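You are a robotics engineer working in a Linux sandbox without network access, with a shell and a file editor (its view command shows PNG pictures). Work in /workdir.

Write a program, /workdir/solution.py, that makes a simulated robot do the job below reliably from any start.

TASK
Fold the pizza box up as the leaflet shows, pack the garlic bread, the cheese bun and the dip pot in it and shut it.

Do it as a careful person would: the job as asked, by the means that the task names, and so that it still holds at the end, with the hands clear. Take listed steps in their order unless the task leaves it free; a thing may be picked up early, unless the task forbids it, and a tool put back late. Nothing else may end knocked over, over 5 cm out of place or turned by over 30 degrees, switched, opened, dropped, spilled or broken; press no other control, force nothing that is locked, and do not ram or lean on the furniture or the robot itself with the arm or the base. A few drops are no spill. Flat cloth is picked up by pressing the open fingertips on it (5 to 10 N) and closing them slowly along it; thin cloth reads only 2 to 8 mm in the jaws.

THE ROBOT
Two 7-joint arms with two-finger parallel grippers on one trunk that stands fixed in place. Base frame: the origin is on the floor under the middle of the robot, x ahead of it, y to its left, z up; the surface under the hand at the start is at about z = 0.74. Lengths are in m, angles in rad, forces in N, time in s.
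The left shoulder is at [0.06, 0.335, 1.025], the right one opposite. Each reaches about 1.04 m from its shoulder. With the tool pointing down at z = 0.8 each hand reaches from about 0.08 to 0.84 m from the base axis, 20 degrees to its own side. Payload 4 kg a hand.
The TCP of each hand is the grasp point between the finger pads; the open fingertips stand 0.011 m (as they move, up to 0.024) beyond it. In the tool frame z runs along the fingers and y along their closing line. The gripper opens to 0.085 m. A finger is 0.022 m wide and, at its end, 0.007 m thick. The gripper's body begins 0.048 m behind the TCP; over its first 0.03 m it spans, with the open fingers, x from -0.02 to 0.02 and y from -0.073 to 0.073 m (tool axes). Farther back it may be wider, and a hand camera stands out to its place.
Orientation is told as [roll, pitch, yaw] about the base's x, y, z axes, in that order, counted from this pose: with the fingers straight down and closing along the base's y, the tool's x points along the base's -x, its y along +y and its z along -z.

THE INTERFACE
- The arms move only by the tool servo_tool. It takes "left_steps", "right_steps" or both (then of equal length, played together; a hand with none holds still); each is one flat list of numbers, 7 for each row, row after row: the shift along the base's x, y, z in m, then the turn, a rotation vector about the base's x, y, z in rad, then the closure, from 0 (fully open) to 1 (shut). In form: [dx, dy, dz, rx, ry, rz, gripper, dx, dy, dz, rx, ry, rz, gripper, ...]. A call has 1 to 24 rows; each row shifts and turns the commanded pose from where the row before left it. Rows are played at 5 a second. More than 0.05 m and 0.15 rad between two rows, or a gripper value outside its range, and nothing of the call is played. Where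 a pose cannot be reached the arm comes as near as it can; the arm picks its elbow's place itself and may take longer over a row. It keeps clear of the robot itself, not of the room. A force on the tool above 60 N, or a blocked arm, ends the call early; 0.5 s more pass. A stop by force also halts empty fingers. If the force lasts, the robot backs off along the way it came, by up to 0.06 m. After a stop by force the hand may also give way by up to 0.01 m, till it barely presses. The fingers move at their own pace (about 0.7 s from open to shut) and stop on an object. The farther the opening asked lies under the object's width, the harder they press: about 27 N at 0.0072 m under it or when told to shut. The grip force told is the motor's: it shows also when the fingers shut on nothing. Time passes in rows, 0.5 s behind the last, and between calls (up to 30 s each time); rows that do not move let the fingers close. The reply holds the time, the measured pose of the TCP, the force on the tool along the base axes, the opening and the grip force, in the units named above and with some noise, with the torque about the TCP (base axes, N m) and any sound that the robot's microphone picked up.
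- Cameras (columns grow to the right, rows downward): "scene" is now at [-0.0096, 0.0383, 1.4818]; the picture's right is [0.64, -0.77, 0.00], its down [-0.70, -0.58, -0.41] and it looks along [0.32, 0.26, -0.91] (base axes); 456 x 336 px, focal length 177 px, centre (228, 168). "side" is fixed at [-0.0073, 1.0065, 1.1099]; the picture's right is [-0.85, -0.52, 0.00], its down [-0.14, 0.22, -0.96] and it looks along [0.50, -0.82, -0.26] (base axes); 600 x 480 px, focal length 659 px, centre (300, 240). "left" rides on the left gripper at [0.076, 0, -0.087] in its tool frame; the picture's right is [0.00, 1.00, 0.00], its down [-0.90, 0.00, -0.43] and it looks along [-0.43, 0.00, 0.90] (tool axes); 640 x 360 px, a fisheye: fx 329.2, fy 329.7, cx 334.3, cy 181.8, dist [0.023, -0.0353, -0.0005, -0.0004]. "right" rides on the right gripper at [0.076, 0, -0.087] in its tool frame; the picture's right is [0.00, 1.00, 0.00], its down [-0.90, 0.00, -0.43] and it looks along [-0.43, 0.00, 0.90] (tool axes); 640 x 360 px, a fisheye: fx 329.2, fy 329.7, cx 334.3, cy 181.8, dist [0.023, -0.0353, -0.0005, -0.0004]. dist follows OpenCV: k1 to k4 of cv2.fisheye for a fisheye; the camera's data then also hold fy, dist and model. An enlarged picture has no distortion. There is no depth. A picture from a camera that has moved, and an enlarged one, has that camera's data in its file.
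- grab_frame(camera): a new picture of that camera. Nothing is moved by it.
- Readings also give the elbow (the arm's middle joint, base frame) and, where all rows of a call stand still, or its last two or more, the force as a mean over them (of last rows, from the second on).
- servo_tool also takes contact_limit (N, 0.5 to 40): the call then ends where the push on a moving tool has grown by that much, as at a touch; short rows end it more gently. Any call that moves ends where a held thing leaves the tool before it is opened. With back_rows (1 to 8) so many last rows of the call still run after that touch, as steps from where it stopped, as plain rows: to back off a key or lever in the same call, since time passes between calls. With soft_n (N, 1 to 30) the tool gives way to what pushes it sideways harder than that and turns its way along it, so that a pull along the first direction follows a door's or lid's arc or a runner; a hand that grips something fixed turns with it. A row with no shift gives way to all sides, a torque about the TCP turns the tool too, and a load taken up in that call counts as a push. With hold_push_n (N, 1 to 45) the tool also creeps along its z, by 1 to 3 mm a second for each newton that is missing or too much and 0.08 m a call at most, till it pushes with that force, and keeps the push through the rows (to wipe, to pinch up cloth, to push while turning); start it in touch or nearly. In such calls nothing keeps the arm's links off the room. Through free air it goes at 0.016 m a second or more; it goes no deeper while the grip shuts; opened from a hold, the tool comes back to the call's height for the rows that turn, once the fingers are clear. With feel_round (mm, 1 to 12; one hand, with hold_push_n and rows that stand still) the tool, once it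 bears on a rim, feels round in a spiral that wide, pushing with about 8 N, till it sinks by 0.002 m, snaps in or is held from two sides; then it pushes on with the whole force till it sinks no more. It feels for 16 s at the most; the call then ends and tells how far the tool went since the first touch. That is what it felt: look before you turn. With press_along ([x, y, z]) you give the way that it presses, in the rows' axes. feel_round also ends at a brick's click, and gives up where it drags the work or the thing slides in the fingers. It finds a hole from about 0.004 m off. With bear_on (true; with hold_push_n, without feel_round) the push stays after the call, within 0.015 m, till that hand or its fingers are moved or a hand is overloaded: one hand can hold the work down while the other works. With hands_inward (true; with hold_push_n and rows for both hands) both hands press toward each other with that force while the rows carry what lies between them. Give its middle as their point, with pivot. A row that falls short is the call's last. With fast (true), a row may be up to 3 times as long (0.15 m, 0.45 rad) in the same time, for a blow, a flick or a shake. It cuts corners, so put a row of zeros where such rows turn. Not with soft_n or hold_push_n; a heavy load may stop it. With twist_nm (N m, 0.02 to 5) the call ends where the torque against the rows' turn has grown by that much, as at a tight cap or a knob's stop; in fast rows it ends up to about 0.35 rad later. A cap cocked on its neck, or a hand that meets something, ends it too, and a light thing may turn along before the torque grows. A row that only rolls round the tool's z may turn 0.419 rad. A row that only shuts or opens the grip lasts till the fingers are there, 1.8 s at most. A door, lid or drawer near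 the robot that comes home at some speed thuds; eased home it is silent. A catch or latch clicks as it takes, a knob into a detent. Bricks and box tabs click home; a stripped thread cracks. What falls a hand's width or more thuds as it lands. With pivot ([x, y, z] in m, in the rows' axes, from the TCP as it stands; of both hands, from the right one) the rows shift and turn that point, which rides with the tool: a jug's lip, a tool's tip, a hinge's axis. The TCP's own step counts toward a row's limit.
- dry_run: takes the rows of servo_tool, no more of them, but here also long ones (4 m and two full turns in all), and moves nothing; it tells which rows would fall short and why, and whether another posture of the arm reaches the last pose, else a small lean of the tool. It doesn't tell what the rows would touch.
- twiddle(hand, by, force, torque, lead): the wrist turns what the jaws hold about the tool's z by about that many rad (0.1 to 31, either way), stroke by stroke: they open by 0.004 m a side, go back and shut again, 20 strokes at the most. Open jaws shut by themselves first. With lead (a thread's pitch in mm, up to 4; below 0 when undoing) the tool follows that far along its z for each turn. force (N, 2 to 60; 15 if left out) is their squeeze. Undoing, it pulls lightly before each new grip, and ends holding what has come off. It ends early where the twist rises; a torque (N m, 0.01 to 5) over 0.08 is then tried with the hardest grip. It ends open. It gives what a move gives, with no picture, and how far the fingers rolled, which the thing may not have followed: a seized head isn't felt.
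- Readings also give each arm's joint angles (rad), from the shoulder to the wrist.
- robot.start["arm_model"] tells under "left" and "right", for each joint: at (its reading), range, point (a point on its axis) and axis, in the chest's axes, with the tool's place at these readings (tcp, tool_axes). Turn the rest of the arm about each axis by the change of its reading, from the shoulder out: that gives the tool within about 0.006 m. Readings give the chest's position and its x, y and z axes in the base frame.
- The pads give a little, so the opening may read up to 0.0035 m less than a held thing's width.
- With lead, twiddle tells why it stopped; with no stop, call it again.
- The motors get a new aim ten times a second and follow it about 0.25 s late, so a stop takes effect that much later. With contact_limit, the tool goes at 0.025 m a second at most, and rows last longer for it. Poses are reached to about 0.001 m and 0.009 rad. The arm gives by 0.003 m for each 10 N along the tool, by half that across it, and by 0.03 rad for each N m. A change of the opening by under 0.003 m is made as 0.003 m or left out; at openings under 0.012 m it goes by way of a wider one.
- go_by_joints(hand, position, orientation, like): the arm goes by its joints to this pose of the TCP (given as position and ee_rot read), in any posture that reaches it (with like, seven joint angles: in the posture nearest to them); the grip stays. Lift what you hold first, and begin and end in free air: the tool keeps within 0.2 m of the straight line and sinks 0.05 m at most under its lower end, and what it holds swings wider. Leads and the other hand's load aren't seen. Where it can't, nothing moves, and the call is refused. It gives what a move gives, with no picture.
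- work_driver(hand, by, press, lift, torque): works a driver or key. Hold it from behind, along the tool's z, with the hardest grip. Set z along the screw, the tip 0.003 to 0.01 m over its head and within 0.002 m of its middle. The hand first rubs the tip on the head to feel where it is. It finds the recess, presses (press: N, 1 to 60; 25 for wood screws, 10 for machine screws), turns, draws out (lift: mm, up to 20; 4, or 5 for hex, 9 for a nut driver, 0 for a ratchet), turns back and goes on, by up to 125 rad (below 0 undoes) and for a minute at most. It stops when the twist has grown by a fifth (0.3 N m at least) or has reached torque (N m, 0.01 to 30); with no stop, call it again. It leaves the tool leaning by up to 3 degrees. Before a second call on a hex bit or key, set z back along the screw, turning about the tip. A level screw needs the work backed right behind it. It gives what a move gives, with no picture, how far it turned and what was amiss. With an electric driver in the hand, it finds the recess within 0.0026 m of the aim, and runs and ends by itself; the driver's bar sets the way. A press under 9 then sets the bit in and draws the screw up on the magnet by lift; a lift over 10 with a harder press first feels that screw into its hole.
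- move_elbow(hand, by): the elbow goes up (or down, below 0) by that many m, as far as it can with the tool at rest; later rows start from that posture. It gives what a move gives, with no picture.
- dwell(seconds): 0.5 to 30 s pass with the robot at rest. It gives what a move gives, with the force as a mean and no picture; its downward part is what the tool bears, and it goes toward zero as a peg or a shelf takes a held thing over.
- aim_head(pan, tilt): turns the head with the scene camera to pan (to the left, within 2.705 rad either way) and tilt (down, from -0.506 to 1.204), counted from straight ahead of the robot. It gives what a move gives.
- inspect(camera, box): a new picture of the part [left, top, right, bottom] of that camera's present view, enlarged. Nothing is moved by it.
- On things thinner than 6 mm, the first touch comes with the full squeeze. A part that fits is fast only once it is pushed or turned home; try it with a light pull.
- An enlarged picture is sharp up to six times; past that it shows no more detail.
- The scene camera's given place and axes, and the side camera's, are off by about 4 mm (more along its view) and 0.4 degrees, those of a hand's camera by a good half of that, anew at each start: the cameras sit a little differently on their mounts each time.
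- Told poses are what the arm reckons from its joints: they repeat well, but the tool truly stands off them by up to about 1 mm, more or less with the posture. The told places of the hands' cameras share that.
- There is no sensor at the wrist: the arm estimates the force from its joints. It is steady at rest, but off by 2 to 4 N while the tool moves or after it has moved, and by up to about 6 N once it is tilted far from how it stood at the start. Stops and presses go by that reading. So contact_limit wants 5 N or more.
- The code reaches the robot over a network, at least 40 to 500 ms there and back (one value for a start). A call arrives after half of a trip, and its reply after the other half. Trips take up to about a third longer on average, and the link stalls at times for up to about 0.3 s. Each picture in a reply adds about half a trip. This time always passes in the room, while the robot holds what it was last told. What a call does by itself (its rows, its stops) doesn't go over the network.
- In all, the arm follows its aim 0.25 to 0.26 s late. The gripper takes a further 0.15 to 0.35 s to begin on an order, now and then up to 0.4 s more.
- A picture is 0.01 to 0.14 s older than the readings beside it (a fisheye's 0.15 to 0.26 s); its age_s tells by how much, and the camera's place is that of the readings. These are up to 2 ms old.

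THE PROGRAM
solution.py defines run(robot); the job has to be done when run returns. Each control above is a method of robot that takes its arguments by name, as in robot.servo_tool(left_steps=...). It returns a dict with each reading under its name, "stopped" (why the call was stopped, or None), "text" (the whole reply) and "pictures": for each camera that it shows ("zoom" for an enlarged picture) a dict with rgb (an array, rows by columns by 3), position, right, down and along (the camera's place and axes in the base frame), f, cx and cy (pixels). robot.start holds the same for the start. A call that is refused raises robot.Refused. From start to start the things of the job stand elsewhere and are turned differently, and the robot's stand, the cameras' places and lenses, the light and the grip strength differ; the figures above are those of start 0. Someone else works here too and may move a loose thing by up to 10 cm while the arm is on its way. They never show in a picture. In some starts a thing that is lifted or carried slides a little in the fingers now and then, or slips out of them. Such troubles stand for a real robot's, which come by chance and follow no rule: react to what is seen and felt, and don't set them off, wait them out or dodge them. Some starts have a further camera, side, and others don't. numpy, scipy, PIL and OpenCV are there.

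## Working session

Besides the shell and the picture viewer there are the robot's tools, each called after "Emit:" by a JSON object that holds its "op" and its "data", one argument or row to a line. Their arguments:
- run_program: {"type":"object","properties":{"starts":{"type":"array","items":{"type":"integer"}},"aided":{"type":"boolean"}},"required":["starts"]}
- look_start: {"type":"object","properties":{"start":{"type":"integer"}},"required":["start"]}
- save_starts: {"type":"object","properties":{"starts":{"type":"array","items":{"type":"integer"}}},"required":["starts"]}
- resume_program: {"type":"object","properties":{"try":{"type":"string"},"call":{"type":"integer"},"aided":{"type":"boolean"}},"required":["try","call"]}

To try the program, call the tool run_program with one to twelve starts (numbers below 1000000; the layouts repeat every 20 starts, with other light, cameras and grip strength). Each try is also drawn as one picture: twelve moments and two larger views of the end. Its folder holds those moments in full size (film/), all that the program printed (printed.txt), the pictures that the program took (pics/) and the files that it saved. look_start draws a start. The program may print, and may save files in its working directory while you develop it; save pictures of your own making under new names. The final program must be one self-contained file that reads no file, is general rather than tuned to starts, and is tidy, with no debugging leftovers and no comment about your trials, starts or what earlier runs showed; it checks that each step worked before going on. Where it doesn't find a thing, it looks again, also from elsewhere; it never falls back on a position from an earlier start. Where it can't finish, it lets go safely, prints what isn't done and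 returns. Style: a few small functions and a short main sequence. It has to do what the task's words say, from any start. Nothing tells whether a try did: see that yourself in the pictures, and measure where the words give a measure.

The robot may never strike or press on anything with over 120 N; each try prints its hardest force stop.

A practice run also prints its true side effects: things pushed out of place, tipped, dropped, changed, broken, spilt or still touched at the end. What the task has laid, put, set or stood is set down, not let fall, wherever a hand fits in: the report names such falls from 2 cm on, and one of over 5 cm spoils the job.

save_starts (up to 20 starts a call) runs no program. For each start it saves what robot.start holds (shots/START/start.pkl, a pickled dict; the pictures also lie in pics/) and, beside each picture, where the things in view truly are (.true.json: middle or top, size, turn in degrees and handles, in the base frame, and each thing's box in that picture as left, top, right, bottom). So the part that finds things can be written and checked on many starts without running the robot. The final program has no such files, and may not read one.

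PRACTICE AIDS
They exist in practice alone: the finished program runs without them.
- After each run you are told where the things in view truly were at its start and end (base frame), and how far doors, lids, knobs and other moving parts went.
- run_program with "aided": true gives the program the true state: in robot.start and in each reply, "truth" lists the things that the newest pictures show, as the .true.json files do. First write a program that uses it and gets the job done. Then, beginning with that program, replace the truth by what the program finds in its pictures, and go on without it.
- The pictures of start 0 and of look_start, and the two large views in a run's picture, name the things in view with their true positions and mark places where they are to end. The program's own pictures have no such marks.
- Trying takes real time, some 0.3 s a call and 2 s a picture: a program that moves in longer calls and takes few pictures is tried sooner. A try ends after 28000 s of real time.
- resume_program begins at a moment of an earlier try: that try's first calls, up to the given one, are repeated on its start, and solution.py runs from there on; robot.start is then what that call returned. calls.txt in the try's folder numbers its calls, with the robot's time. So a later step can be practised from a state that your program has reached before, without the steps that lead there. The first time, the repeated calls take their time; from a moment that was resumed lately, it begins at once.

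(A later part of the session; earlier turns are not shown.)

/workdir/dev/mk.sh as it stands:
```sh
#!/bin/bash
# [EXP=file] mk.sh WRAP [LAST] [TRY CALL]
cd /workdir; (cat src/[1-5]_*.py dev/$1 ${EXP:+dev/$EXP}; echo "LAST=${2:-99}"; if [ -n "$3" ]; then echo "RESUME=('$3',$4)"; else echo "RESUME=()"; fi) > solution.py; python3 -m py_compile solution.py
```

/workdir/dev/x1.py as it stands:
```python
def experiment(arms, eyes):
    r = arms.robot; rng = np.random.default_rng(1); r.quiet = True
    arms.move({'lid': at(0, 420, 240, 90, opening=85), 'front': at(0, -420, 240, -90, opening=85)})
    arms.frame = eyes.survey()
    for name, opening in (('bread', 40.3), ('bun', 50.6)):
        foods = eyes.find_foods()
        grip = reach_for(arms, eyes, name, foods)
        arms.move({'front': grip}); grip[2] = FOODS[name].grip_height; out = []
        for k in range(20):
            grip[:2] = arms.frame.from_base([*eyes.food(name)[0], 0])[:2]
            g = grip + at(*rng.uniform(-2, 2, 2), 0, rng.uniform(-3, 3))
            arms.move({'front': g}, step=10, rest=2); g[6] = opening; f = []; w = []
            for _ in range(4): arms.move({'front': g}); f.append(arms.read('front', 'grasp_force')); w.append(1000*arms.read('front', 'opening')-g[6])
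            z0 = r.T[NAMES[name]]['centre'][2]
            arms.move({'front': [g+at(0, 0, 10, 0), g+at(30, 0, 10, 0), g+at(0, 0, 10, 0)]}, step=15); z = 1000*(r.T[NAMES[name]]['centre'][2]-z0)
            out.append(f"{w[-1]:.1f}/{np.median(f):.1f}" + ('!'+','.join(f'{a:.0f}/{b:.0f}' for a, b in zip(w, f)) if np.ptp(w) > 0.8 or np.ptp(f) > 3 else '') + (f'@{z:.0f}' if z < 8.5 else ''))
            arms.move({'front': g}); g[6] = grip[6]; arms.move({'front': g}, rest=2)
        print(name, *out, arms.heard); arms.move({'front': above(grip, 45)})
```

Emit:
{"op": "run_program", "data": {
  "starts": [3,13],
  "aided": true
}}

```text
start 3: the program ran to its end; ended at 366 s after 345 calls; force stops 0; side effects: none; picture: runs/067_start3/film.png
truly, at the start (base frame, m): pizza box middle [0.484, -0.042, 0.741], turned -161.0 degrees; garlic bread middle [0.404, 0.215, 0.751], turned -82.0 degrees; pizza box inside top [0.485, -0.044, 0.743], turned -161.0 degrees; cheese bun middle [0.286, -0.094, 0.753], turned 84.0 degrees; dip pot middle [0.315, -0.179, 0.753], turned 63.0 degrees; pizza box right lid wing middle [0.466, -0.281, 0.741], turned to 0.0 degrees (shut 90.0, open 0.0); pizza box lid middle [0.555, -0.247, 0.741], turned to 0.0 degrees (shut 90.0, open 0.0); pizza box right back ear middle [0.421, -0.181, 0.741], turned to 0.0 degrees (shut 90.0, open 0.0); pizza box back wall middle [0.521, -0.147, 0.741], turned to -0.0 degrees (shut 90.0, open 0.0); pizza box lid flap middle [0.588, -0.342, 0.741], turned to 0.0 degrees (shut 90.0, open 0.0); pizza box inner wall middle [0.431, 0.114, 0.741], turned to 0.0 degrees (shut 90.0, open 0.0); pizza box wall top middle [0.439, 0.088, 0.741], turned to -0.0 degrees (shut 90.0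, open 0.0); pizza box front wall middle [0.448, 0.062, 0.741], turned to -0.0 degrees (shut 90.0, open 0.0); pizza box left lid wing middle [0.646, -0.219, 0.741], turned to 0.0 degrees (shut 90.0, open 0.0); pizza box left front ear middle [0.548, 0.098, 0.741], turned to -0.0 degrees (shut 90.0, open 0.0); pizza box right front ear middle [0.348, 0.03, 0.741], turned to -0.0 degrees (shut 90.0, open 0.0)
truly, at the end (base frame, m): pizza box middle [0.484, -0.042, 0.741], turned -161.0 degrees; garlic bread middle [0.397, 0.214, 0.751], turned -82.0 degrees; pizza box inside top [0.485, -0.044, 0.743], turned -161.0 degrees; cheese bun middle [0.285, -0.098, 0.753], turned 94.0 degrees; dip pot middle [0.315, -0.179, 0.753], turned 63.0 degrees; pizza box right side middle [0.385, -0.077, 0.741], turned to 0.0 degrees (shut 90.0, open 0.0); pizza box right front ear middle [0.348, 0.03, 0.741], turned to -0.0 degrees (shut 90.0, open 0.0); pizza box right back ear middle [0.421, -0.181, 0.741], turned to 0.0 degrees (shut 90.0, open 0.0); pizza box front wall middle [0.448, 0.062, 0.741], turned to -0.0 degrees (shut 90.0, open 0.0); pizza box back wall middle [0.521, -0.147, 0.741], turned to -0.0 degrees (shut 90.0, open 0.0); pizza box wall top middle [0.439, 0.088, 0.741], turned to -0.0 degrees (shut 90.0, open 0.0); pizza box right lid wing middle [0.466, -0.281, 0.741], turned to 0.0 degrees (shut 90.0, open 0.0); pizza box inner wall middle [0.431, 0.114, 0.741], turned to 0.0 degrees (shut 90.0, open 0.0); pizza box lid flap middle [0.588, -0.342, 0.741], turned to 0.0 degrees (shut 90.0, open 0.0); pizza box lid middle [0.555, -0.247, 0.741], turned to 0.0 degrees (shut 90.0, open 0.0); pizza box left side middle [0.584, -0.008, 0.741], turned to 0.0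 degrees (shut 90.0, open 0.0)
truly, parts that move: pizza box right lid wing turns from 90 (shut) to 0 (open) degrees: 0 at the start, 0 to 0 on the way, 0 at the end; pizza box lid turns from 90 (shut) to 0 (open) degrees: 0 at the start, 0 to 0 on the way, 0 at the end; pizza box right back ear turns from 90 (shut) to 0 (open) degrees: 0 at the start, 0 to 0 on the way, 0 at the end; pizza box back wall turns from 90 (shut) to 0 (open) degrees: -0 at the start, -0 to -0 on the way, -0 at the end; pizza box lid flap turns from 90 (shut) to 0 (open) degrees: 0 at the start, 0 to 0 on the way, 0 at the end; pizza box inner wall turns from 90 (shut) to 0 (open) degrees: 0 at the start, 0 to 0 on the way, 0 at the end; pizza box wall top turns from 90 (shut) to 0 (open) degrees: -0 at the start, -0 to -0 on the way, -0 at the end; pizza box front wall turns from 90 (shut) to 0 (open) degrees: -0 at the start, -0 to -0 on the way, -0 at the end
bread 0.0/0.6@6 -0.6/1.4 0.3/0.6 -1.3/1.8 -0.6/1.7 0.0/0.9 -1.3/1.6 0.0/1.1@7 0.3/1.1@5 -0.3/1.4@8 -0.6/1.7 -1.3/1.3 0.0/1.6@7 0.3/1.1@7 -1.6/1.5 -1.3/1.6 -1.3/1.4 -1.3/1.6 0.0/0.9 0.3/1.1 
bun 0.3/0.9 -0.7/1.3 -0.7/1.6 0.6/1.1!-4/20,1/1,1/1,1/1 -0.7/1.4 -0.7/1.3 -0.7/1.2 -0.7/1.5 -1.0/1.6 0.6/0.6!4/1,1/1,1/0,1/1 -0.7/1.1 -0.7/1.4 -1.3/1.2 0.3/1.1 0.6/1.2 -0.7/0.9 0.6/1.1!-8/8,1/1,0/0,1/1 -1.0/1.5 0.3/1.1 -1.3/1.6

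start 13: the program ran to its end; ended at 475 s after 337 calls; force stops 0; side effects: none; picture: runs/067_start13/film.png
truly, at the start (base frame, m): pizza box middle [0.601, -0.115, 0.741], turned 164.0 degrees; garlic bread middle [0.468, 0.137, 0.751], turned -71.0 degrees; pizza box inside top [0.6, -0.117, 0.743], turned 164.0 degrees; cheese bun middle [0.426, 0.003, 0.753], turned 141.0 degrees; dip pot middle [0.4, -0.163, 0.753], turned -101.0 degrees; pizza box right front ear middle [0.529, 0.021, 0.741], turned to -0.0 degrees (shut 90.0, open 0.0); pizza box inner wall middle [0.645, 0.044, 0.741], turned to 0.0 degrees (shut 90.0, open 0.0); pizza box right back ear middle [0.469, -0.193, 0.741], turned to 0.0 degrees (shut 90.0, open 0.0); pizza box wall top middle [0.638, 0.018, 0.741], turned to -0.0 degrees (shut 90.0, open 0.0); pizza box front wall middle [0.63, -0.009, 0.741], turned to -0.0 degrees (shut 90.0, open 0.0); pizza box right lid wing middle [0.449, -0.301, 0.741], turned to 0.0 degrees (shut 90.0, open 0.0); pizza box right side middle [0.499, -0.087, 0.741], turned to 0.0 degrees (shut 90.0, open 0.0); pizza box back wall middle [0.571, -0.222, 0.741], turned to -0.0 degrees (shut 90.0, open 0.0); pizza box lid middle [0.542, -0.324, 0.741], turned to 0.0 degrees (shut 90.0, open 0.0); pizza box left front ear middle [0.732, -0.036, 0.741], turned to -0.0 degrees (shut 90.0, open 0.0); pizza box lid flap middle [0.515, -0.421, 0.741], turned to 0.0 degrees (shut 90.0, open 0.0)
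truly, at the end (base frame, m): pizza box middle [0.601, -0.115, 0.741], turned 164.0 degrees; garlic bread middle [0.473, 0.132, 0.751], turned -72.0 degrees; pizza box inside top [0.6, -0.117, 0.743], turned 164.0 degrees; cheese bun middle [0.43, 0.004, 0.753], turned 147.0 degrees; dip pot middle [0.4, -0.163, 0.753], turned -101.0 degrees; pizza box right front ear middle [0.529, 0.021, 0.741], turned to -0.0 degrees (shut 90.0, open 0.0); pizza box right side middle [0.499, -0.087, 0.741], turned to 0.0 degrees (shut 90.0, open 0.0); pizza box front wall middle [0.63, -0.009, 0.741], turned to -0.0 degrees (shut 90.0, open 0.0); pizza box right back ear middle [0.469, -0.193, 0.741], turned to 0.0 degrees (shut 90.0, open 0.0); pizza box wall top middle [0.638, 0.018, 0.741], turned to -0.0 degrees (shut 90.0, open 0.0); pizza box inner wall middle [0.645, 0.044, 0.741], turned to 0.0 degrees (shut 90.0, open 0.0); pizza box lid flap middle [0.515, -0.421, 0.741], turned to 0.0 degrees (shut 90.0, open 0.0); pizza box back wall middle [0.571, -0.222, 0.741], turned to -0.0 degrees (shut 90.0, open 0.0); pizza box right lid wing middle [0.449, -0.301, 0.741], turned to 0.0 degrees (shut 90.0, open 0.0); pizza box lid middle [0.542, -0.324, 0.741], turned to 0.0 degrees (shut 90.0, open 0.0); pizza box left front ear middle [0.732, -0.036, 0.741], turned to -0.0 degrees (shut 90.0, open 0.0)
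truly, parts that move: pizza box right front ear turns from 90 (shut) to 0 (open) degrees: -0 at the start, -0 to -0 on the way, -0 at the end; pizza box inner wall turns from 90 (shut) to 0 (open) degrees: 0 at the start, 0 to 0 on the way, 0 at the end; pizza box right back ear turns from 90 (shut) to 0 (open) degrees: 0 at the start, 0 to 0 on the way, 0 at the end; pizza box wall top turns from 90 (shut) to 0 (open) degrees: -0 at the start, -0 to -0 on the way, -0 at the end; pizza box front wall turns from 90 (shut) to 0 (open) degrees: -0 at the start, -0 to -0 on the way, -0 at the end; pizza box right lid wing turns from 90 (shut) to 0 (open) degrees: 0 at the start, 0 to 0 on the way, 0 at the end; pizza box right side turns from 90 (shut) to 0 (open) degrees: 0 at the start, 0 to 0 on the way, 0 at the end; pizza box back wall turns from 90 (shut) to 0 (open) degrees: -0 at the start, -0 to -0 on the way, -0 at the end
bread 0.1/1.0 0.5/1.1 -1.1/2.2 -1.1/1.6 0.1/1.1 0.1/0.7 -0.3/1.8 -0.7/2.2 0.1/1.0 -0.3/1.5 -1.1/1.8 -0.7/1.4 -0.7/1.7 0.5/1.3 -0.7/1.8 0.1/1.0 -1.1/1.4 0.1/0.9 0.1/1.0 -1.1/1.9 
bun -0.6/1.5 -0.6/1.0 -1.4/1.5 0.6/1.1!-5/19,1/0,1/2,1/1 -1.4/1.1!-1/5,-1/1,-1/1,-1/1 0.2/1.2!-6/14,0/1,1/1,0/0 -1.4/1.1 -1.4/1.8 0.2/1.0!-6/13,0/1,0/1,0/1 0.6/1.2 1.0/1.3 0.2/1.1 0.6/1.2 0.6/1.1@0 -1.4/1.1 -1.4/1.4 0.6/0.6 0.2/1.2 0.6/1.4 0.6/1.1@0
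```

```bash
cd /workdir; sed -i "s/(('bread', 40.3), ('bun', 50.6))/(('bread', 39), ('bun', 49), ('dip', 45.5))/; s/range(20)/range(12 if name == 'dip' else 22)/" dev/x1.py && EXP=x1.py dev/mk.sh wrap0.py 99
```

```text
(no output)
```

```bash
cd /workdir && ls && ls dev src runs | head -150 && cat dev/x1.py && cat dev/mk.sh
```

```text
__pycache__
dev
pics
runs
shots
solution.py
src
start0
dev:
e1.py
e10.py
e11.py
e12.py
e13.py
e14.py
e15.py
e16.py
e17.py
e18.py
e19.py
e2.py
e20.py
e3.py
e4.py
e5.py
e6.py
e7.py
e8.py
e9.py
ed.py
geo.py
geom_avg.py
lib0.py
lib1.py
lib2.py
mk.sh
mock.py
ov.py
rec.py
scenes.png
sheet.py
steps.py
summ.py
t.png
t2.png
wrap0.py
x1.py

runs:
002_start5
003_start5
004_start12
005_start12
006_start12
007_start12
008_start12
009_start12
010_start12
011_start12
012_start12
013_start12
014_start12
015_start12
016_start8
017_start8
018_start8
019_start8
020_start8
021_start8
022_start8
023_start8
024_start8
025_start8
026_start8
027_start8
028_start8
029_start8
030_start12
030_start15
030_start28
030_start7
031_start8
032_start8
033_start8
034_start8
035_start8
036_start8
037_start8
038_start8
039_start8
040_start8
041_start8
042_start8
043_start8
044_start8
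045_start8
046_start8
047_start8
048_start8
049_start8
050_start8
051_start8
052_start8
053_start8
054_start0
054_start8
055_start0
055_start8
056_start0
057_start0
058_start0
059_start0
059_start13
059_start17
059_start5
060_start0
060_start13
061_start0
062_start0
063_start0
064_start13
064_start26
064_start3
064_start8
065_start3
066_start13
066_start3
067_start13
067_start3

src:
1_arms.py
2_eyes.py
3_fold.py
4_food.py
5_main.py
def experiment(arms, eyes):
    r = arms.robot; rng = np.random.default_rng(1); r.quiet = True
    arms.move({'lid': at(0, 420, 240, 90, opening=85), 'front': at(0, -420, 240, -90, opening=85)})
    arms.frame = eyes.survey()
    for name, opening in (('bread', 39), ('bun', 49), ('dip', 45.5)):
        foods = eyes.find_foods()
        grip = reach_for(arms, eyes, name, foods)
        arms.move({'front': grip}); grip[2] = FOODS[name].grip_height; out = []
        for k in range(12 if name == 'dip' else 22):
            grip[:2] = arms.frame.from_base([*eyes.food(name)[0], 0])[:2]
            g = grip + at(*rng.uniform(-2, 2, 2), 0, rng.uniform(-3, 3))
            arms.move({'front': g}, step=10, rest=2); g[6] = opening; f = []; w = []
            for _ in range(4): arms.move({'front': g}); f.append(arms.read('front', 'grasp_force')); w.append(1000*arms.read('front', 'opening')-g[6])
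            z0 = r.T[NAMES[name]]['centre'][2]
            arms.move({'front': [g+at(0, 0, 10, 0), g+at(30, 0, 10, 0), g+at(0, 0, 10, 0)]}, step=15); z = 1000*(r.T[NAMES[name]]['centre'][2]-z0)
            out.append(f"{w[-1]:.1f}/{np.median(f):.1f}" + ('!'+','.join(f'{a:.0f}/{b:.0f}' for a, b in zip(w, f)) if np.ptp(w) > 0.8 or np.ptp(f) > 3 else '') + (f'@{z:.0f}' if z < 8.5 else ''))
            arms.move({'front': g}); g[6] = grip[6]; arms.move({'front': g}, rest=2)
        print(name, *out, arms.heard); arms.move({'front': above(grip, 45)})
#!/bin/bash
# [EXP=file] mk.sh WRAP [LAST] [TRY CALL]
cd /workdir; (cat src/[1-5]_*.py dev/$1 ${EXP:+dev/$EXP}; echo "LAST=${2:-99}"; if [ -n "$3" ]; then echo "RESUME=('$3',$4)"; else echo "RESUME=()"; fi) > solution.py; python3 -m py_compile solution.py
```

```bash
cd /workdir && cat src/1_arms.py src/2_eyes.py
```

```text
"""Folds a pizza box from its flat blank, packs the bread, the bun and the dip in it and shuts it.

Lengths are in mm and angles in degrees. Motions are written in the box's frame: the origin lies under the
middle of its floor, y points to the lid, x away from the robot and z up from the table. That frame is
mirrored when the lid lies to the right, and the hands are named after their end of the box: front and lid.
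"""
import re
from contextlib import contextmanager
from dataclasses import dataclass

import cv2
import numpy as np
from scipy.ndimage import distance_transform_edt, map_coordinates
from scipy.optimize import least_squares
from scipy.spatial.transform import Rotation

TABLE = 740.0
TOOL_DOWN = np.diag([-1.0, 1.0, -1.0])
ARM_GIVE = np.array([[0.62, 0, 0.25], [0, 0.5, 0], [0.25, 0, 0.65]])    # mm per N, base axes
OTHER = {'front': 'lid', 'lid': 'front'}
INWARD = {'front': -90, 'lid': 90}                                      # yaw that turns a hand's camera to the other hand


class Trouble(Exception):
    """A step did not work."""


class Slipped(Trouble):
    """A carried thing left the fingers."""


# ---------------------------------------------------------------- poses and arms

def unit(angle):
    return np.array([np.cos(np.radians(angle)), np.sin(np.radians(angle))])


def turn(vector):
    return Rotation.from_rotvec(np.radians(vector)).as_matrix()


def wrap(angle, period=360):
    return (angle + period / 2) % period - period / 2


def at(x, y, z, yaw, lean=(0, 0), opening=0):
    """A hand's pose: the point between its fingertips, its yaw, the lean of its top toward x and y, its opening."""
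    return np.array([x, y, z, yaw, *lean, opening], float)


def axes_of(pose):
    return turn([-pose[5], pose[4], 0]) @ turn([0, 0, pose[3]]) @ TOOL_DOWN


def pad_at(x, y, z, toward, yaw, lean, opening):
    """The pose in which the pad that lies `toward` has the inner edge of its tip at x, y, z."""
    pose = at(x, y, z, yaw, lean, opening)
    closing = axes_of(pose)[:, 1]
    pose[:3] -= closing * np.sign(closing[:2] @ toward) * opening / 2
    return pose


def above(pose, z=100):
    return np.r_[pose[:2], max(z, pose[2]), pose[3:]]


def finger_reach(opening):
    """How far the fingertips stand beyond the TCP."""
    return np.sqrt(57.15 ** 2 - (opening / 2 - 5.27) ** 2) - 32.8


class Frame:
    """The box's frame at x, y of the base, with the lid to the left at heading 0."""

    def __init__(self, x, y, heading):
        self.place = np.array([x, y, wrap(heading)], float)
        self.mirror = 1 if unit(heading)[0] > 0 else -1
        self.origin = np.array([x, y, TABLE])
        self.axes = turn([0, 0, heading]) @ np.diag([self.mirror, 1, 1])

    def to_base(self, points):
        return self.origin + np.asarray(points, float) @ self.axes.T

    def from_base(self, points):
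        return (np.asarray(points, float) - self.origin) @ self.axes

    def side(self, hand):
        return 'left' if (hand == 'lid') == (self.mirror > 0) else 'right'


class Arms:
    """Moves both hands along poses of the box's frame."""

    def __init__(self, robot):
        self.robot, self.reading, self.frame = robot, robot.start, Frame(450, 0, 0)
        self.aim = {side: self.measured(side) for side in ('left', 'right')}
        self.opening = {side: min(85, 1000 * self.reading[side + '_opening']) for side in self.aim}
        self.heard = ''

    def measured(self, side):
        axes = Rotation.from_euler('xyz', self.reading[side + '_ee_rot']).as_matrix() @ TOOL_DOWN
        return 1000 * np.array(self.reading[side + '_position']), axes

    def read(self, hand, name):
        return self.reading[f'{self.frame.side(hand)}_{name}']

    def pose(self, hand):
        """The pose last asked for; its yaw counts the turns of the wrist."""
        side = self.frame.side(hand)
        tcp, axes = self.aim[side]
        tip = self.frame.from_base(tcp + axes[:, 2] * finger_reach(self.opening[side]))
        axes = self.frame.axes.T @ axes @ np.diag([1, self.frame.mirror, 1])
        lean = np.degrees(-axes[:2, 2] / np.sinc(np.arccos(min(1, -axes[2, 2])) / np.pi))
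        upright = turn([lean[1], -lean[0], 0]) @ axes @ TOOL_DOWN
        wrist = np.sign(INWARD[hand]) * (137 - np.degrees(self.read(hand, 'joint angles')[6]))
        yaw = wrist + wrap(np.degrees(np.arctan2(upright[1, 0], upright[0, 0])) - wrist)
        return at(*tip, yaw, lean, self.opening[side])

    def push(self, *force):
        """What to add to a pose in touch so that the hand pushes with this force."""
        return np.r_[self.frame.axes.T @ ARM_GIVE @ self.frame.axes @ force, 0, 0, 0, 0]

    def row(self, hand, pose):
        side = self.frame.side(hand)
        axes = self.frame.axes @ axes_of(pose) @ np.diag([1, self.frame.mirror, 1])
        tcp = self.frame.to_base(pose[:3]) - axes[:, 2] * finger_reach(pose[6])
        last_tcp, last_axes = self.aim[side]
        shift = np.round((tcp - last_tcp) / 1000, 4)        # the robot takes four decimals
        spin = np.round(Rotation.from_matrix(axes @ last_axes.T).as_rotvec(), 4)
        self.aim[side] = last_tcp + 1000 * shift, Rotation.from_rotvec(spin).as_matrix() @ last_axes
        self.opening[side] = pose[6]
        return np.r_[shift, spin, np.clip(1 - pose[6] / 85, 0, 1)].tolist()

    def move(self, paths, step=35, swing=8, rest=0, carrying=False):
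        """Takes each hand through its pose or list of poses, `step` mm and `swing` degrees a row at most."""
        last = {hand: self.pose(hand) for hand in OTHER}
        paths = {hand: np.atleast_2d(path) for hand, path in paths.items()}
        todo = []
        for i in range(max(map(len, paths.values()))):
            goal = {**last, **{hand: path[min(i, len(path) - 1)] for hand, path in paths.items()}}
            ways = [goal[hand] - last[hand] for hand in paths]
            rows = int(max(max(np.linalg.norm(w[:3]) / step, np.linalg.norm(w[3:6]) / swing) for w in ways) + 0.999)
            todo += [{hand: last[hand] + (goal[hand] - last[hand]) * t for hand in goal}
                     for t in np.linspace(0, 1, max(rows, 1) + 1)[1:]]
            last = goal
        todo += [last] * rest
        moving = list(paths)
        while todo:
            played = self.play(todo[:24], moving, carrying)
            if played < len(todo[:24]):
                moving = list(OTHER)
            todo = todo[played:]

    def play(self, poses, hands, carrying):
        """Plays one call and tells how many of its rows are done."""
        steps = {self.frame.side(hand) + '_steps': sum((self.row(hand, p[hand]) for p in poses), []) for hand in hands}
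        self.reading = self.robot.servo_tool(**steps)
        text, stopped = self.reading['text'], self.reading['stopped']
        self.heard += ' '.join(re.findall(r'heard: .*', text))
        if not stopped and 'out of reach' not in text:
            return len(poses)
        self.aim = {side: self.measured(side) for side in self.aim}
        if 'held thing left' not in text:
            raise Trouble(f'an arm was stopped ({stopped or "out of reach"})')
        if carrying:
            raise Slipped('it slipped from the fingers')
        return int(re.search(r'in row (\d+)', text)[1]) - 1

    def wait(self, seconds):
        self.reading = self.robot.dwell(seconds=seconds)

    def grip_force(self, hand):
        """The mean of a few readings, since one alone is too noisy for soft food."""
        forces = [self.read(hand, 'grasp_force')]
        for _ in range(2):
            self.wait(0.5)
            forces.append(self.read(hand, 'grasp_force'))
        return np.mean(forces)

    def retire(self, hands=('front', 'lid')):
        """Lifts the hands straight up and takes them out of the head camera's way."""
        self.move({hand: above(self.pose(hand)) for hand in hands}, step=20)
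        self.move({hand: at(0, {'front': -300, 'lid': 440}[hand], 160, INWARD[hand]) for hand in hands})


@dataclass
class Food:
    length: float
    width: float
    height: float
    grip_height: float      # of the fingertips over its foot
    first_grip: float       # the widest opening that may hold it
    aside: tuple            # where it waits while the box is folded
    packed: tuple


FOODS = {'bun': Food(54, 54, 26, 8, 49, (-5, -320), (-36, -25)),
         'dip': Food(50, 50, 27, 11, 49, (-78, -320), (36, -25)),
         'bread': Food(118, 42, 22, 8, 39.5, (100, -320), (0, 48))}
```

```bash
cd /workdir && cat src/3_fold.py src/4_food.py src/5_main.py
```

```text
# ---------------------------------------------------------------- folding

def holder(hand, x, y, z=7):
    """Shut fingers that lean away from the other hand; at z = 7 they touch card that lies flat."""
    return at(x, y, z, INWARD[hand], (0, 25 * np.sign(INWARD[hand])))


@contextmanager
def held_down(arms, hand, start, spot, force=20):
    """Brings `hand` to `start` while the other one pins the box at `spot`; afterwards both leave."""
    other = OTHER[hand]
    pin = holder(other, *spot)
    arms.move({hand: [above(start), above(start, 8)], other: [above(pin), above(pin, 14)]})
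    arms.move({hand: start, other: pin + arms.push(0, 0, -force)}, step=4)
    yield pin + arms.push(0, 0, -force)
    arms.move({hand: above(arms.pose(hand))}, step=15)
    arms.move({other: above(pin, 15)}, step=10)
    arms.retire()


@dataclass
class Flap:
    """A flap that turns about a level crease, and how the hands get at it."""
    name: str
    hand: str
    hinge: tuple        # the point of the crease where it is lifted
    out: tuple          # from the crease to the free edge
    length: float
    yaw: float
    pin: tuple          # where the other hand holds the box, in line with the push
    dodge: float = 0    # shift along y that keeps the hands apart once the flap is up

    def pad(self, far, z, lean=4.5, opening=76, y=0):
        """The outer pad of the open hand, `far` out from the crease."""
        out = np.array(self.out)
        return pad_at(*(self.hinge + out * far + (0, y)), z, out, self.yaw, out * lean, opening)

    def push(self, arms, inward, down=0):
        return arms.push(*(-inward * np.array(self.out)), -down)


def drag_up(arms, flap, pin, force):
    """Presses a pad against the flap's edge and lifts the edge by friction, which starts the crease."""
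    def edge(angle, press, slip=0):
        return flap.pad(*(flap.length * unit(angle) - (0, slip))) + flap.push(arms, press, angle == 0)

    def braced(press):
        return pin + flap.push(arms, -press)

    hand, other = flap.hand, OTHER[flap.hand]
    arms.move({hand: [edge(0, 0), edge(0, force)], other: [pin, braced(0.8 * force)]}, step=5)
    arc = [edge(a, force - 0.2 * max(0, a - 16), 0.05 * a) for a in range(4, 41, 4)]
    arms.move({hand: arc, other: braced(0.7 * force)}, rest=6)
    arms.move({hand: [edge(30, 8), edge(22, 0), edge(18, -8), flap.pad(flap.length + 6, 2)],
               other: [braced(7), braced(3), pin]}, step=6)


def lift_flap(arms, flap):
    """Lifts a flap off the table and bends it past upright; it springs back about half way."""
    def edge(angle, press):
        opening = np.interp(angle, [20, 65], [76, 40])
        return flap.pad(*(flap.length * unit(angle) - (0, 11)), opening=opening) + flap.push(arms, press)

    def face(angle, press):
        (cos, sin), r = unit(angle), 0.72 * flap.length
        y = np.interp(angle, [65, 110], [0, flap.dodge])
        pad = flap.pad(r * cos + 1.5 * sin, 1.5 + r * sin - 1.5 * cos, 4, 30, y)
        return pad + flap.push(arms, press * sin, -press * cos)

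    hand, other = flap.hand, OTHER[flap.hand]
    with held_down(arms, hand, flap.pad(flap.length + 6, -1), flap.pin, 32) as pin:
        drag_up(arms, flap, pin, 20)
        arc = ((17, 11), (25, 12), (35, 11), (45, 9), (55, 7), (65, 5))
        arms.move({hand: [flap.pad(flap.length, 2)] + [edge(*a) for a in arc],
                   other: [pin] + [pin + flap.push(arms, -0.7 * press) for _, press in arc]}, step=6)
        arms.move({hand: [face(a, 4) for a in (75, 90, 105, 120)]}, step=8)
        arms.move({hand: [face(a, 0) for a in (105, 90, 70, 50)], other: pin}, step=15)


def overbend(arms, flap, start, final, force):
    """Bends a lifted flap over with the shut fingers, so that it springs back to about 0.58 of `final`."""
    out, r = np.array(flap.out), 0.75 * flap.length
    away = np.sign(INWARD[flap.hand])

    def fingers(angle, press=0):
        cos, sin = unit(angle)
        far = (flap.length if angle < 90 else r) * cos + 1.5 * sin + 7
        place = flap.hinge + out * far + (0, 1.25 * flap.dodge)
        return at(*place, 1.5 + r * sin - 1.5 * cos, flap.yaw) + flap.push(arms, press * sin, -press * cos)

    with held_down(arms, flap.hand, fingers(start), np.array(flap.pin) * (0.7, 1) - (0, 75 * away)):
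        arms.move({flap.hand: [fingers(a, 3) for a in np.arange(start + 15, final, 15)] + [fingers(final, force)]}, step=8)
        arms.wait(5)
        arms.move({flap.hand: [fingers(a) for a in np.arange(final - 15, 55, -15)]}, step=15)


def swing_ear(arms, hand, side, final):
    """Swings an ear of an upright side wall round into the box, far enough that it springs back square."""
    end = np.sign(INWARD[hand])

    def fingers(angle):
        cos, sin = unit(angle)
        along, normal = np.array([-side * sin, end * cos]), np.array([side * cos, end * sin])
        place = (side * 81.4, end * 83.3) + 40 * along + normal * (1.5 + np.abs(normal) @ (8, 11))
        return at(*place, 14, INWARD[hand])

    with held_down(arms, hand, fingers(-62), (-30 * side, -35) if hand == 'lid' else (0, 55)):
        arms.move({hand: [fingers(a) for a in [*np.arange(-45, final, 15), final]]}, step=12)
        arms.wait(4)
        arms.move({hand: [fingers(a) for a in [*np.arange(final - 20, 65, -20), 65]]}, step=15)


def raise_front(arms):
    """Lifts the far end of the front wall's three panels, then wedges under it and bends the wall upright."""
    end = Flap('top', 'front', (0, -135.5), (0, -1), 51.5, 0, (0, 62))
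    wall = Flap('front', 'front', (0, -86.6), (0, -1), 100.4, 0, (0, 62))

    def under(angle, r, lean, opening=76):
        return wall.pad(*(r * unit(angle) + (0, 1.5)), lean, opening)

    with held_down(arms, 'front', end.pad(end.length + 6, -1), end.pin, 32) as pin:
        drag_up(arms, end, pin, 16)
        arms.move({'front': under(1, 104, 25)})
        up = [(1, 94, 25), (15, 88, 28), (30, 86, 30), (45, 84, 25), (60, 82, 20),
              (75, 80, 20, 45), (90, 80, 20, 30), (103, 80, 20, 30)]
        arms.move({'front': [under(*u) for u in up], 'lid': pin + wall.push(arms, -3)}, step=6)
        arms.wait(3)
        arms.move({'front': [under(a, r, 20, 30) for a, r in ((80, 80), (60, 85), (45, 100), (45, 150))]}, step=10)


def roll_front(arms):
    """Rolls the wall top and the inner wall over the ears, and rocks the pinch till the tabs are past the floor."""
    def inner_pad(y, z, lean, opening=45):
        return pad_at(0, y, z, (0, 1), 0, (0, -lean), opening)

    def folding(angle):
        cos, sin = unit(angle)
        y, z, lean = -80.5 + 30 * sin + 1.5 * cos, 50 - 30 * cos + 1.5 * sin, 0.42 * angle
        return inner_pad(y, z, lean, (y + 89) / unit(lean)[0]) + arms.push(0, 0, -8 * sin)

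    def pinch(lean, opening):
        return pad_at(0, -89, 15, (0, -1), 0, (0, -lean), opening)

    with held_down(arms, 'front', inner_pad(-170, 60, 25), (0, 62), 22):
        over = ((-140, 66, 25), (-115, 78, 25), (-92, 84, 28), (-75, 84, 30), (-62, 76, 35), (-54, 65, 38))
        arms.move({'front': [inner_pad(*o) for o in over]}, step=8)
        for angle in (95, 85, 75, 60, 45, 30):
            arms.move({'front': folding(angle)}, step=5, swing=3, rest=2)
        for rock in [(14, 20), (18, 14), (10, 12), (16, 10), (5, 8)] + [(14, 6), (0, 5)] * 5:
            arms.move({'front': pinch(*rock)}, step=5, swing=3, rest=2)
            if arms.read('front', 'opening') < 0.0115:
                break
        arms.move({'front': pinch(0, 5)}, swing=3)
        arms.move({'front': [at(0, -83.3, 20, 0, opening=w) for w in (12, 12, 18, 18, 24)]}, rest=3)


def press_front(arms):
    """Presses the wall top, which clicks the tabs into their slots."""
    top = at(0, -83.3, 52, -90)
    arms.move({'front': [above(top), above(top, 62)]})
    arms.move({'front': top + arms.push(0, 0, -25)}, step=3, rest=3)
    arms.move({'front': above(top, 62)}, step=5)
    arms.retire(['front'])


def on_lid(back, lid, r, inside=0):
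    """y and z of the point `r` along the lid from its crease, at these angles of the back wall and the lid."""
    return np.array([86.7, 1.5]) + 47.9 * unit(back) + r * unit(back + lid) + inside * unit(back + lid + 90)


def behind_lid(back):
    """Shut fingers behind the lid's far edge."""
    return at(0, *(on_lid(back, 0, 163, -1.5) + (11, -20)), 90, (0, 15))


def raise_back(arms, flap_angle):
    """Lifts the lid by its flap, then pushes it from behind till the back wall has stood upright."""
    def on_flap(angle, opening, far=16):
        place = on_lid(angle, 0, 163.2) + far * unit(angle + flap_angle)
        return at(0, *place, 0, (0, 90 - flap_angle - 1.1 * angle), opening)

    pin = holder('front', 0, -40)
    arms.move({'lid': [on_flap(0, 30, 120), on_flap(0, 30)], 'front': [above(pin), above(pin, 15)]}, step=25)
    arms.move({'lid': on_flap(0, 0), 'front': pin + arms.push(0, 0, -22)}, step=5, rest=5)
    arms.move({'lid': [on_flap(a, 0) for a in (15, 30, 42)]}, step=12)
    arms.wait(3)
    arms.move({'lid': [on_flap(30, 0), on_flap(20, 0), on_flap(20, 30)]}, step=12, rest=4)
    clear = behind_lid(10) + at(0, 50, 0, 0)
    arms.move({'lid': [on_flap(20, 30, 80), above(clear, 200), clear]}, step=20)
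    arms.move({'lid': [behind_lid(a) for a in range(10, 101, 10)]}, step=15)
    arms.wait(5)
    arms.move({'lid': [behind_lid(a) for a in range(90, 19, -10)] + [clear], 'front': [pin + arms.push(0, 0, -22)] * 8 + [above(pin, 15)]}, step=15)
    arms.retire()


def shut_lid(arms):
    """Swings the lid over, tucks its flap behind the front wall and lowers it home."""
    def on_wall(z):
        return at(0, -85, z, -270, (0, -33))

    def fingertip(lid, r, lean, opening):
        return pad_at(0, *on_lid(90, lid, r, -8.5), (0, -1), 0, (0, lean), opening)

    def astride(lid):
        """One finger on the lid and one behind the back wall, which takes the push on the flap."""
        back, top = np.array([88.2, 36]), on_lid(90, lid, 60, -1.5)
        y, z = back - top
        return at(0, *(back + top) / 2, 0, (0, np.degrees(np.arctan2(-z, y))), np.hypot(y, z))

    def tucking(lid, flap):
        tip = on_lid(90, lid, 163.2) + 39 * unit(90 + lid + flap) + 1.5 * unit(lid + flap)
        return at(0, *(tip - (11, 10)), -270)

    clear = behind_lid(10) + at(0, 50, 0, 0)
    arms.move({'front': [above(on_wall(130)) - at(0, 80, 0, 0), on_wall(130), on_wall(62)], 'lid': [above(clear, 160), clear]})
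    arms.move({'front': on_wall(53) + arms.push(0, 0, -18)}, step=5)
    arms.move({'lid': [behind_lid(a) for a in range(10, 91, 10)]}, step=15)
    arms.move({'lid': [at(0, *on_lid(90, 15, 135, -11), 45, (0, 25)), fingertip(25, 120, 35, 0), fingertip(35, 100, 45, 40)]}, step=10)
    arms.move({'lid': [astride(a) for a in (44, 54, 64)]}, step=6)
    arms.move({'front': [on_wall(58), at(0, -135, 75, -270, (0, -20)), tucking(62, 42)]}, step=10)
    tuck = ((62, 60), (62, 75), (62, 90), (65, 100), (69, 103), (72, 103))
    arms.move({'lid': [astride(lid + 3) for lid, _ in tuck], 'front': [tucking(*t) for t in tuck]}, step=4)
    enter = ((78, -84), (81, -85), (85, -90))
    arms.move({'lid': [astride(lid) for lid, _ in enter], 'front': [at(0, y, 54, -270, (0, -5)) for _, y in enter]}, step=3)
    arms.move({'front': [at(0, -110, 75, -270, (0, -5)), at(0, -110, 110, -270), at(0, -60, 110, -270), at(0, -60, 75, -270)]}, step=15)
    arms.move({'lid': astride(90), 'front': at(0, -60, 50.5, -270)}, step=3, rest=5)
    arms.move({'lid': above(astride(90), 120) + at(0, 30, 0, 0), 'front': at(0, -60, 120, -270)}, step=10)
    arms.retire()


def slide_box(arms, goal):
    """Drags the flat blank under both hands to where `goal` lies."""
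    start, spots = arms.frame, {'front': (0, -40), 'lid': (0, 216)}
    pins = {hand: holder(hand, *spot, 1) for hand, spot in spots.items()}
    arms.move({hand: [above(pin, 120), above(pin, 14)] for hand, pin in pins.items()})
    arms.move(pins, step=4)
    way = goal.place - start.place
    way[2] = wrap(way[2])
    paths = {hand: [] for hand in spots}
    for part in [(t, 0, t) for t in (0.25, 0.5, 0.75, 1)] + [(1, 1, 1)]:
        frame = Frame(*(start.place + way * part))
        spin = way[2] * part[2] * start.mirror
        for hand, pin in pins.items():
            lean = turn([0, 0, spin])[:2, :2] @ pin[4:6]
            paths[hand].append(at(*start.from_base(frame.to_base(pin[:3])), pin[3] + spin, lean))
    arms.move(paths, step=10)
    arms.frame = goal
    arms.retire()


# ---------------------------------------------------------------- the food

def grasp_yaw(arms, name, foods):
    """The yaw of the hand that closes across the bread, or that passes the other foods widest."""
    place, heading = foods[name]
    if name == 'bread':
        along = arms.frame.axes[:2, :2].T @ unit(heading)
        return wrap(np.degrees(np.arctan2(along[1], along[0])) + 70, 180) - 70
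    others = [p for other in foods if other != name for p in footprint(other, *foods[other])]

    def room(yaw):
        closing = arms.frame.axes[:2, :2] @ unit(yaw + 90)
        return min([55] + [np.linalg.norm(place + 42 * s * closing - p) for s in (-1, 1) for p in others])

    return max((0, -30, -60, -90, -120, -150), key=room)


def footprint(name, place, heading):
    """Points along a food's middle; it reaches 27 mm from them at most."""
    return place + np.outer((-38, 0, 38) if name == 'bread' else (0,), unit(heading))


def reach_for(arms, eyes, name, foods):
    """Brings the open front hand just over a food, as its own camera sees it, and tells that pose."""
    for _ in range(6):
        x, y, _ = arms.frame.from_base([*foods[name][0], 0])
        over = at(x, y, 45, grasp_yaw(arms, name, foods), opening=FOODS[name].width + 22)
        if np.linalg.norm((over - arms.pose('front'))[:2]) < 12 and abs(over[3] - arms.pose('front')[3]) < 15:
            return over
        arms.move({'front': [above(arms.pose('front'), 90), above(over, 90), over]}, rest=1)
        seen = eyes.food_under_hand(name)
        if seen:
            foods[name] = seen
        else:
            arms.retire(['front'])
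            foods.update(eyes.find_foods())
    raise Trouble(f'cannot get over the {name}')


def pick(arms, eyes, name, foods):
    """Takes a food, tightening by a millimetre at a time so that it gets no dent; tells the grip's pose."""
    food = FOODS[name]
    grip = reach_for(arms, eyes, name, foods)
    arms.move({'front': grip})
    grip[2] = food.grip_height
    arms.move({'front': grip}, step=10)
    for opening in food.first_grip - np.arange(6):
        for grip[6] in (opening + 7, opening):
            arms.move({'front': grip}, rest=2)
        if arms.read('front', 'grasp_force') > 2:
            return grip
    raise Slipped(f'no hold on the {name}')


def carry(arms, name, grip, goal, obstacles):
    """Carries a food low over the table, higher only past obstacles (x, y, radius, top), and sets it down."""
    way = np.linspace(grip, goal, 2 + int(np.linalg.norm((goal - grip)[:2]) / 15))
    reach = FOODS[name].length / 2 + 20
    for pose in way:
        tops = [top for x, y, radius, top in obstacles if np.hypot(pose[0] - x, pose[1] - y) < radius + reach]
        pose[2] = grip[2] + max(tops + [4]) + 9
    arms.move({'front': way}, step=20, carrying=True)
    if arms.read('front', 'grasp_force') < 0.6:
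        raise Slipped(f'the {name} is gone')
    arms.move({'front': [above(goal, goal[2] + 8)]}, step=12, carrying=True)
    arms.move({'front': goal}, step=3)
    goal = goal + at(0, 0, 0, 0, opening=13)
    arms.move({'front': goal}, rest=3)
    arms.move({'front': above(goal, 90)}, step=15)


def move_food(arms, eyes, name, spot, floor, walls=()):
    """Sets a food down at `spot` of the box's frame, `floor` above the table."""
    for _ in range(4):
        foods = eyes.find_foods()
        try:
            grip = pick(arms, eyes, name, foods)
            others = [(*arms.frame.from_base([*p, 0])[:2], 27, 28)
                      for other in foods if other != name for p in footprint(other, *foods[other])]
            carry(arms, name, grip, at(*spot, grip[2] + floor + 0.5, 0, opening=grip[6]), others + list(walls))
            arms.retire(['front'])
            return
        except Slipped:
            arms.move({'front': arms.pose('front') + at(0, 0, 0, 0, opening=15)}, rest=3)
            arms.retire(['front'])
    raise Trouble(f'cannot move the {name}')


SIDES = [Flap(name, 'front', (s * 81.4, 0), (s, 0), 48, -90, (-s * 44, 0), -35) for name, s in (('near side', -1), ('far side', 1))]
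WINGS = [Flap(name, 'lid', (s * 77, 230), (s, 0), 39, 90, (-s * 44, 230), 20) for name, s in (('near wing', -1), ('far wing', 1))]
LID_FLAP = Flap('flap', 'lid', (0, 297.8), (0, 1), 39, 0, (0, 170))
WALLS = [(x, y, 15, 52) for x in range(-80, 81, 20) for y in range(-80, 81, 20) if 80 in (abs(x), abs(y))]


def clear_table(arms, eyes):
    arms.move({'lid': at(0, 420, 240, 90, opening=85), 'front': at(0, -420, 240, -90, opening=85)})
    arms.frame = goal = eyes.survey()
    for name, food in FOODS.items():
        move_food(arms, eyes, name, food.aside, 0)


def place_box(arms, eyes):
    goal = arms.frame
    for _ in range(3):
        eyes.locate('flat')
        off = arms.frame.place - goal.place
        if np.hypot(*off[:2]) < 12 and abs(wrap(off[2])) < 4:
            break
        slide_box(arms, goal)
    eyes.calibrate()


def fold_sides(arms, eyes):
    for side in SIDES:
        lift_flap(arms, side)
        eyes.locate('lift')
        overbend(arms, side, 45, 152, 15)
        eyes.locate('over')


def front_ears(arms, eyes):
    for side in (1, -1):
        swing_ear(arms, 'front', side, 155)
        eyes.locate('ear')
    for side in SIDES:
        overbend(arms, side, 60, 94, 6)
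        eyes.locate('square')


def front_wall(arms, eyes):
    raise_front(arms)
    eyes.locate('front')


def front_roll(arms, eyes):
    roll_front(arms)
    eyes.locate('rolled')
    press_front(arms)
    eyes.locate('locked')


def back_ears(arms, eyes):
    for side in (1, -1):
        swing_ear(arms, 'lid', side, 155)
        eyes.locate('ear')


def wings(arms, eyes):
    for wing in WINGS:
        lift_flap(arms, wing)
        eyes.locate('lift')
        overbend(arms, wing, 45, 163, 6)
        eyes.locate('over')
    lift_flap(arms, LID_FLAP)
    eyes.locate('flap')


def back_wall(arms, eyes):
    raise_back(arms, 58)
    eyes.locate('back')


def pack(arms, eyes):
    for name in ('bread', 'bun', 'dip'):
        move_food(arms, eyes, name, FOODS[name].packed, 3, WALLS)
        eyes.locate(name)


def shut(arms, eyes):
    shut_lid(arms)
    eyes.locate('shut')


STEPS = [clear_table, place_box, fold_sides, front_ears, front_wall, front_roll, back_ears, wings, back_wall, pack, shut]
```

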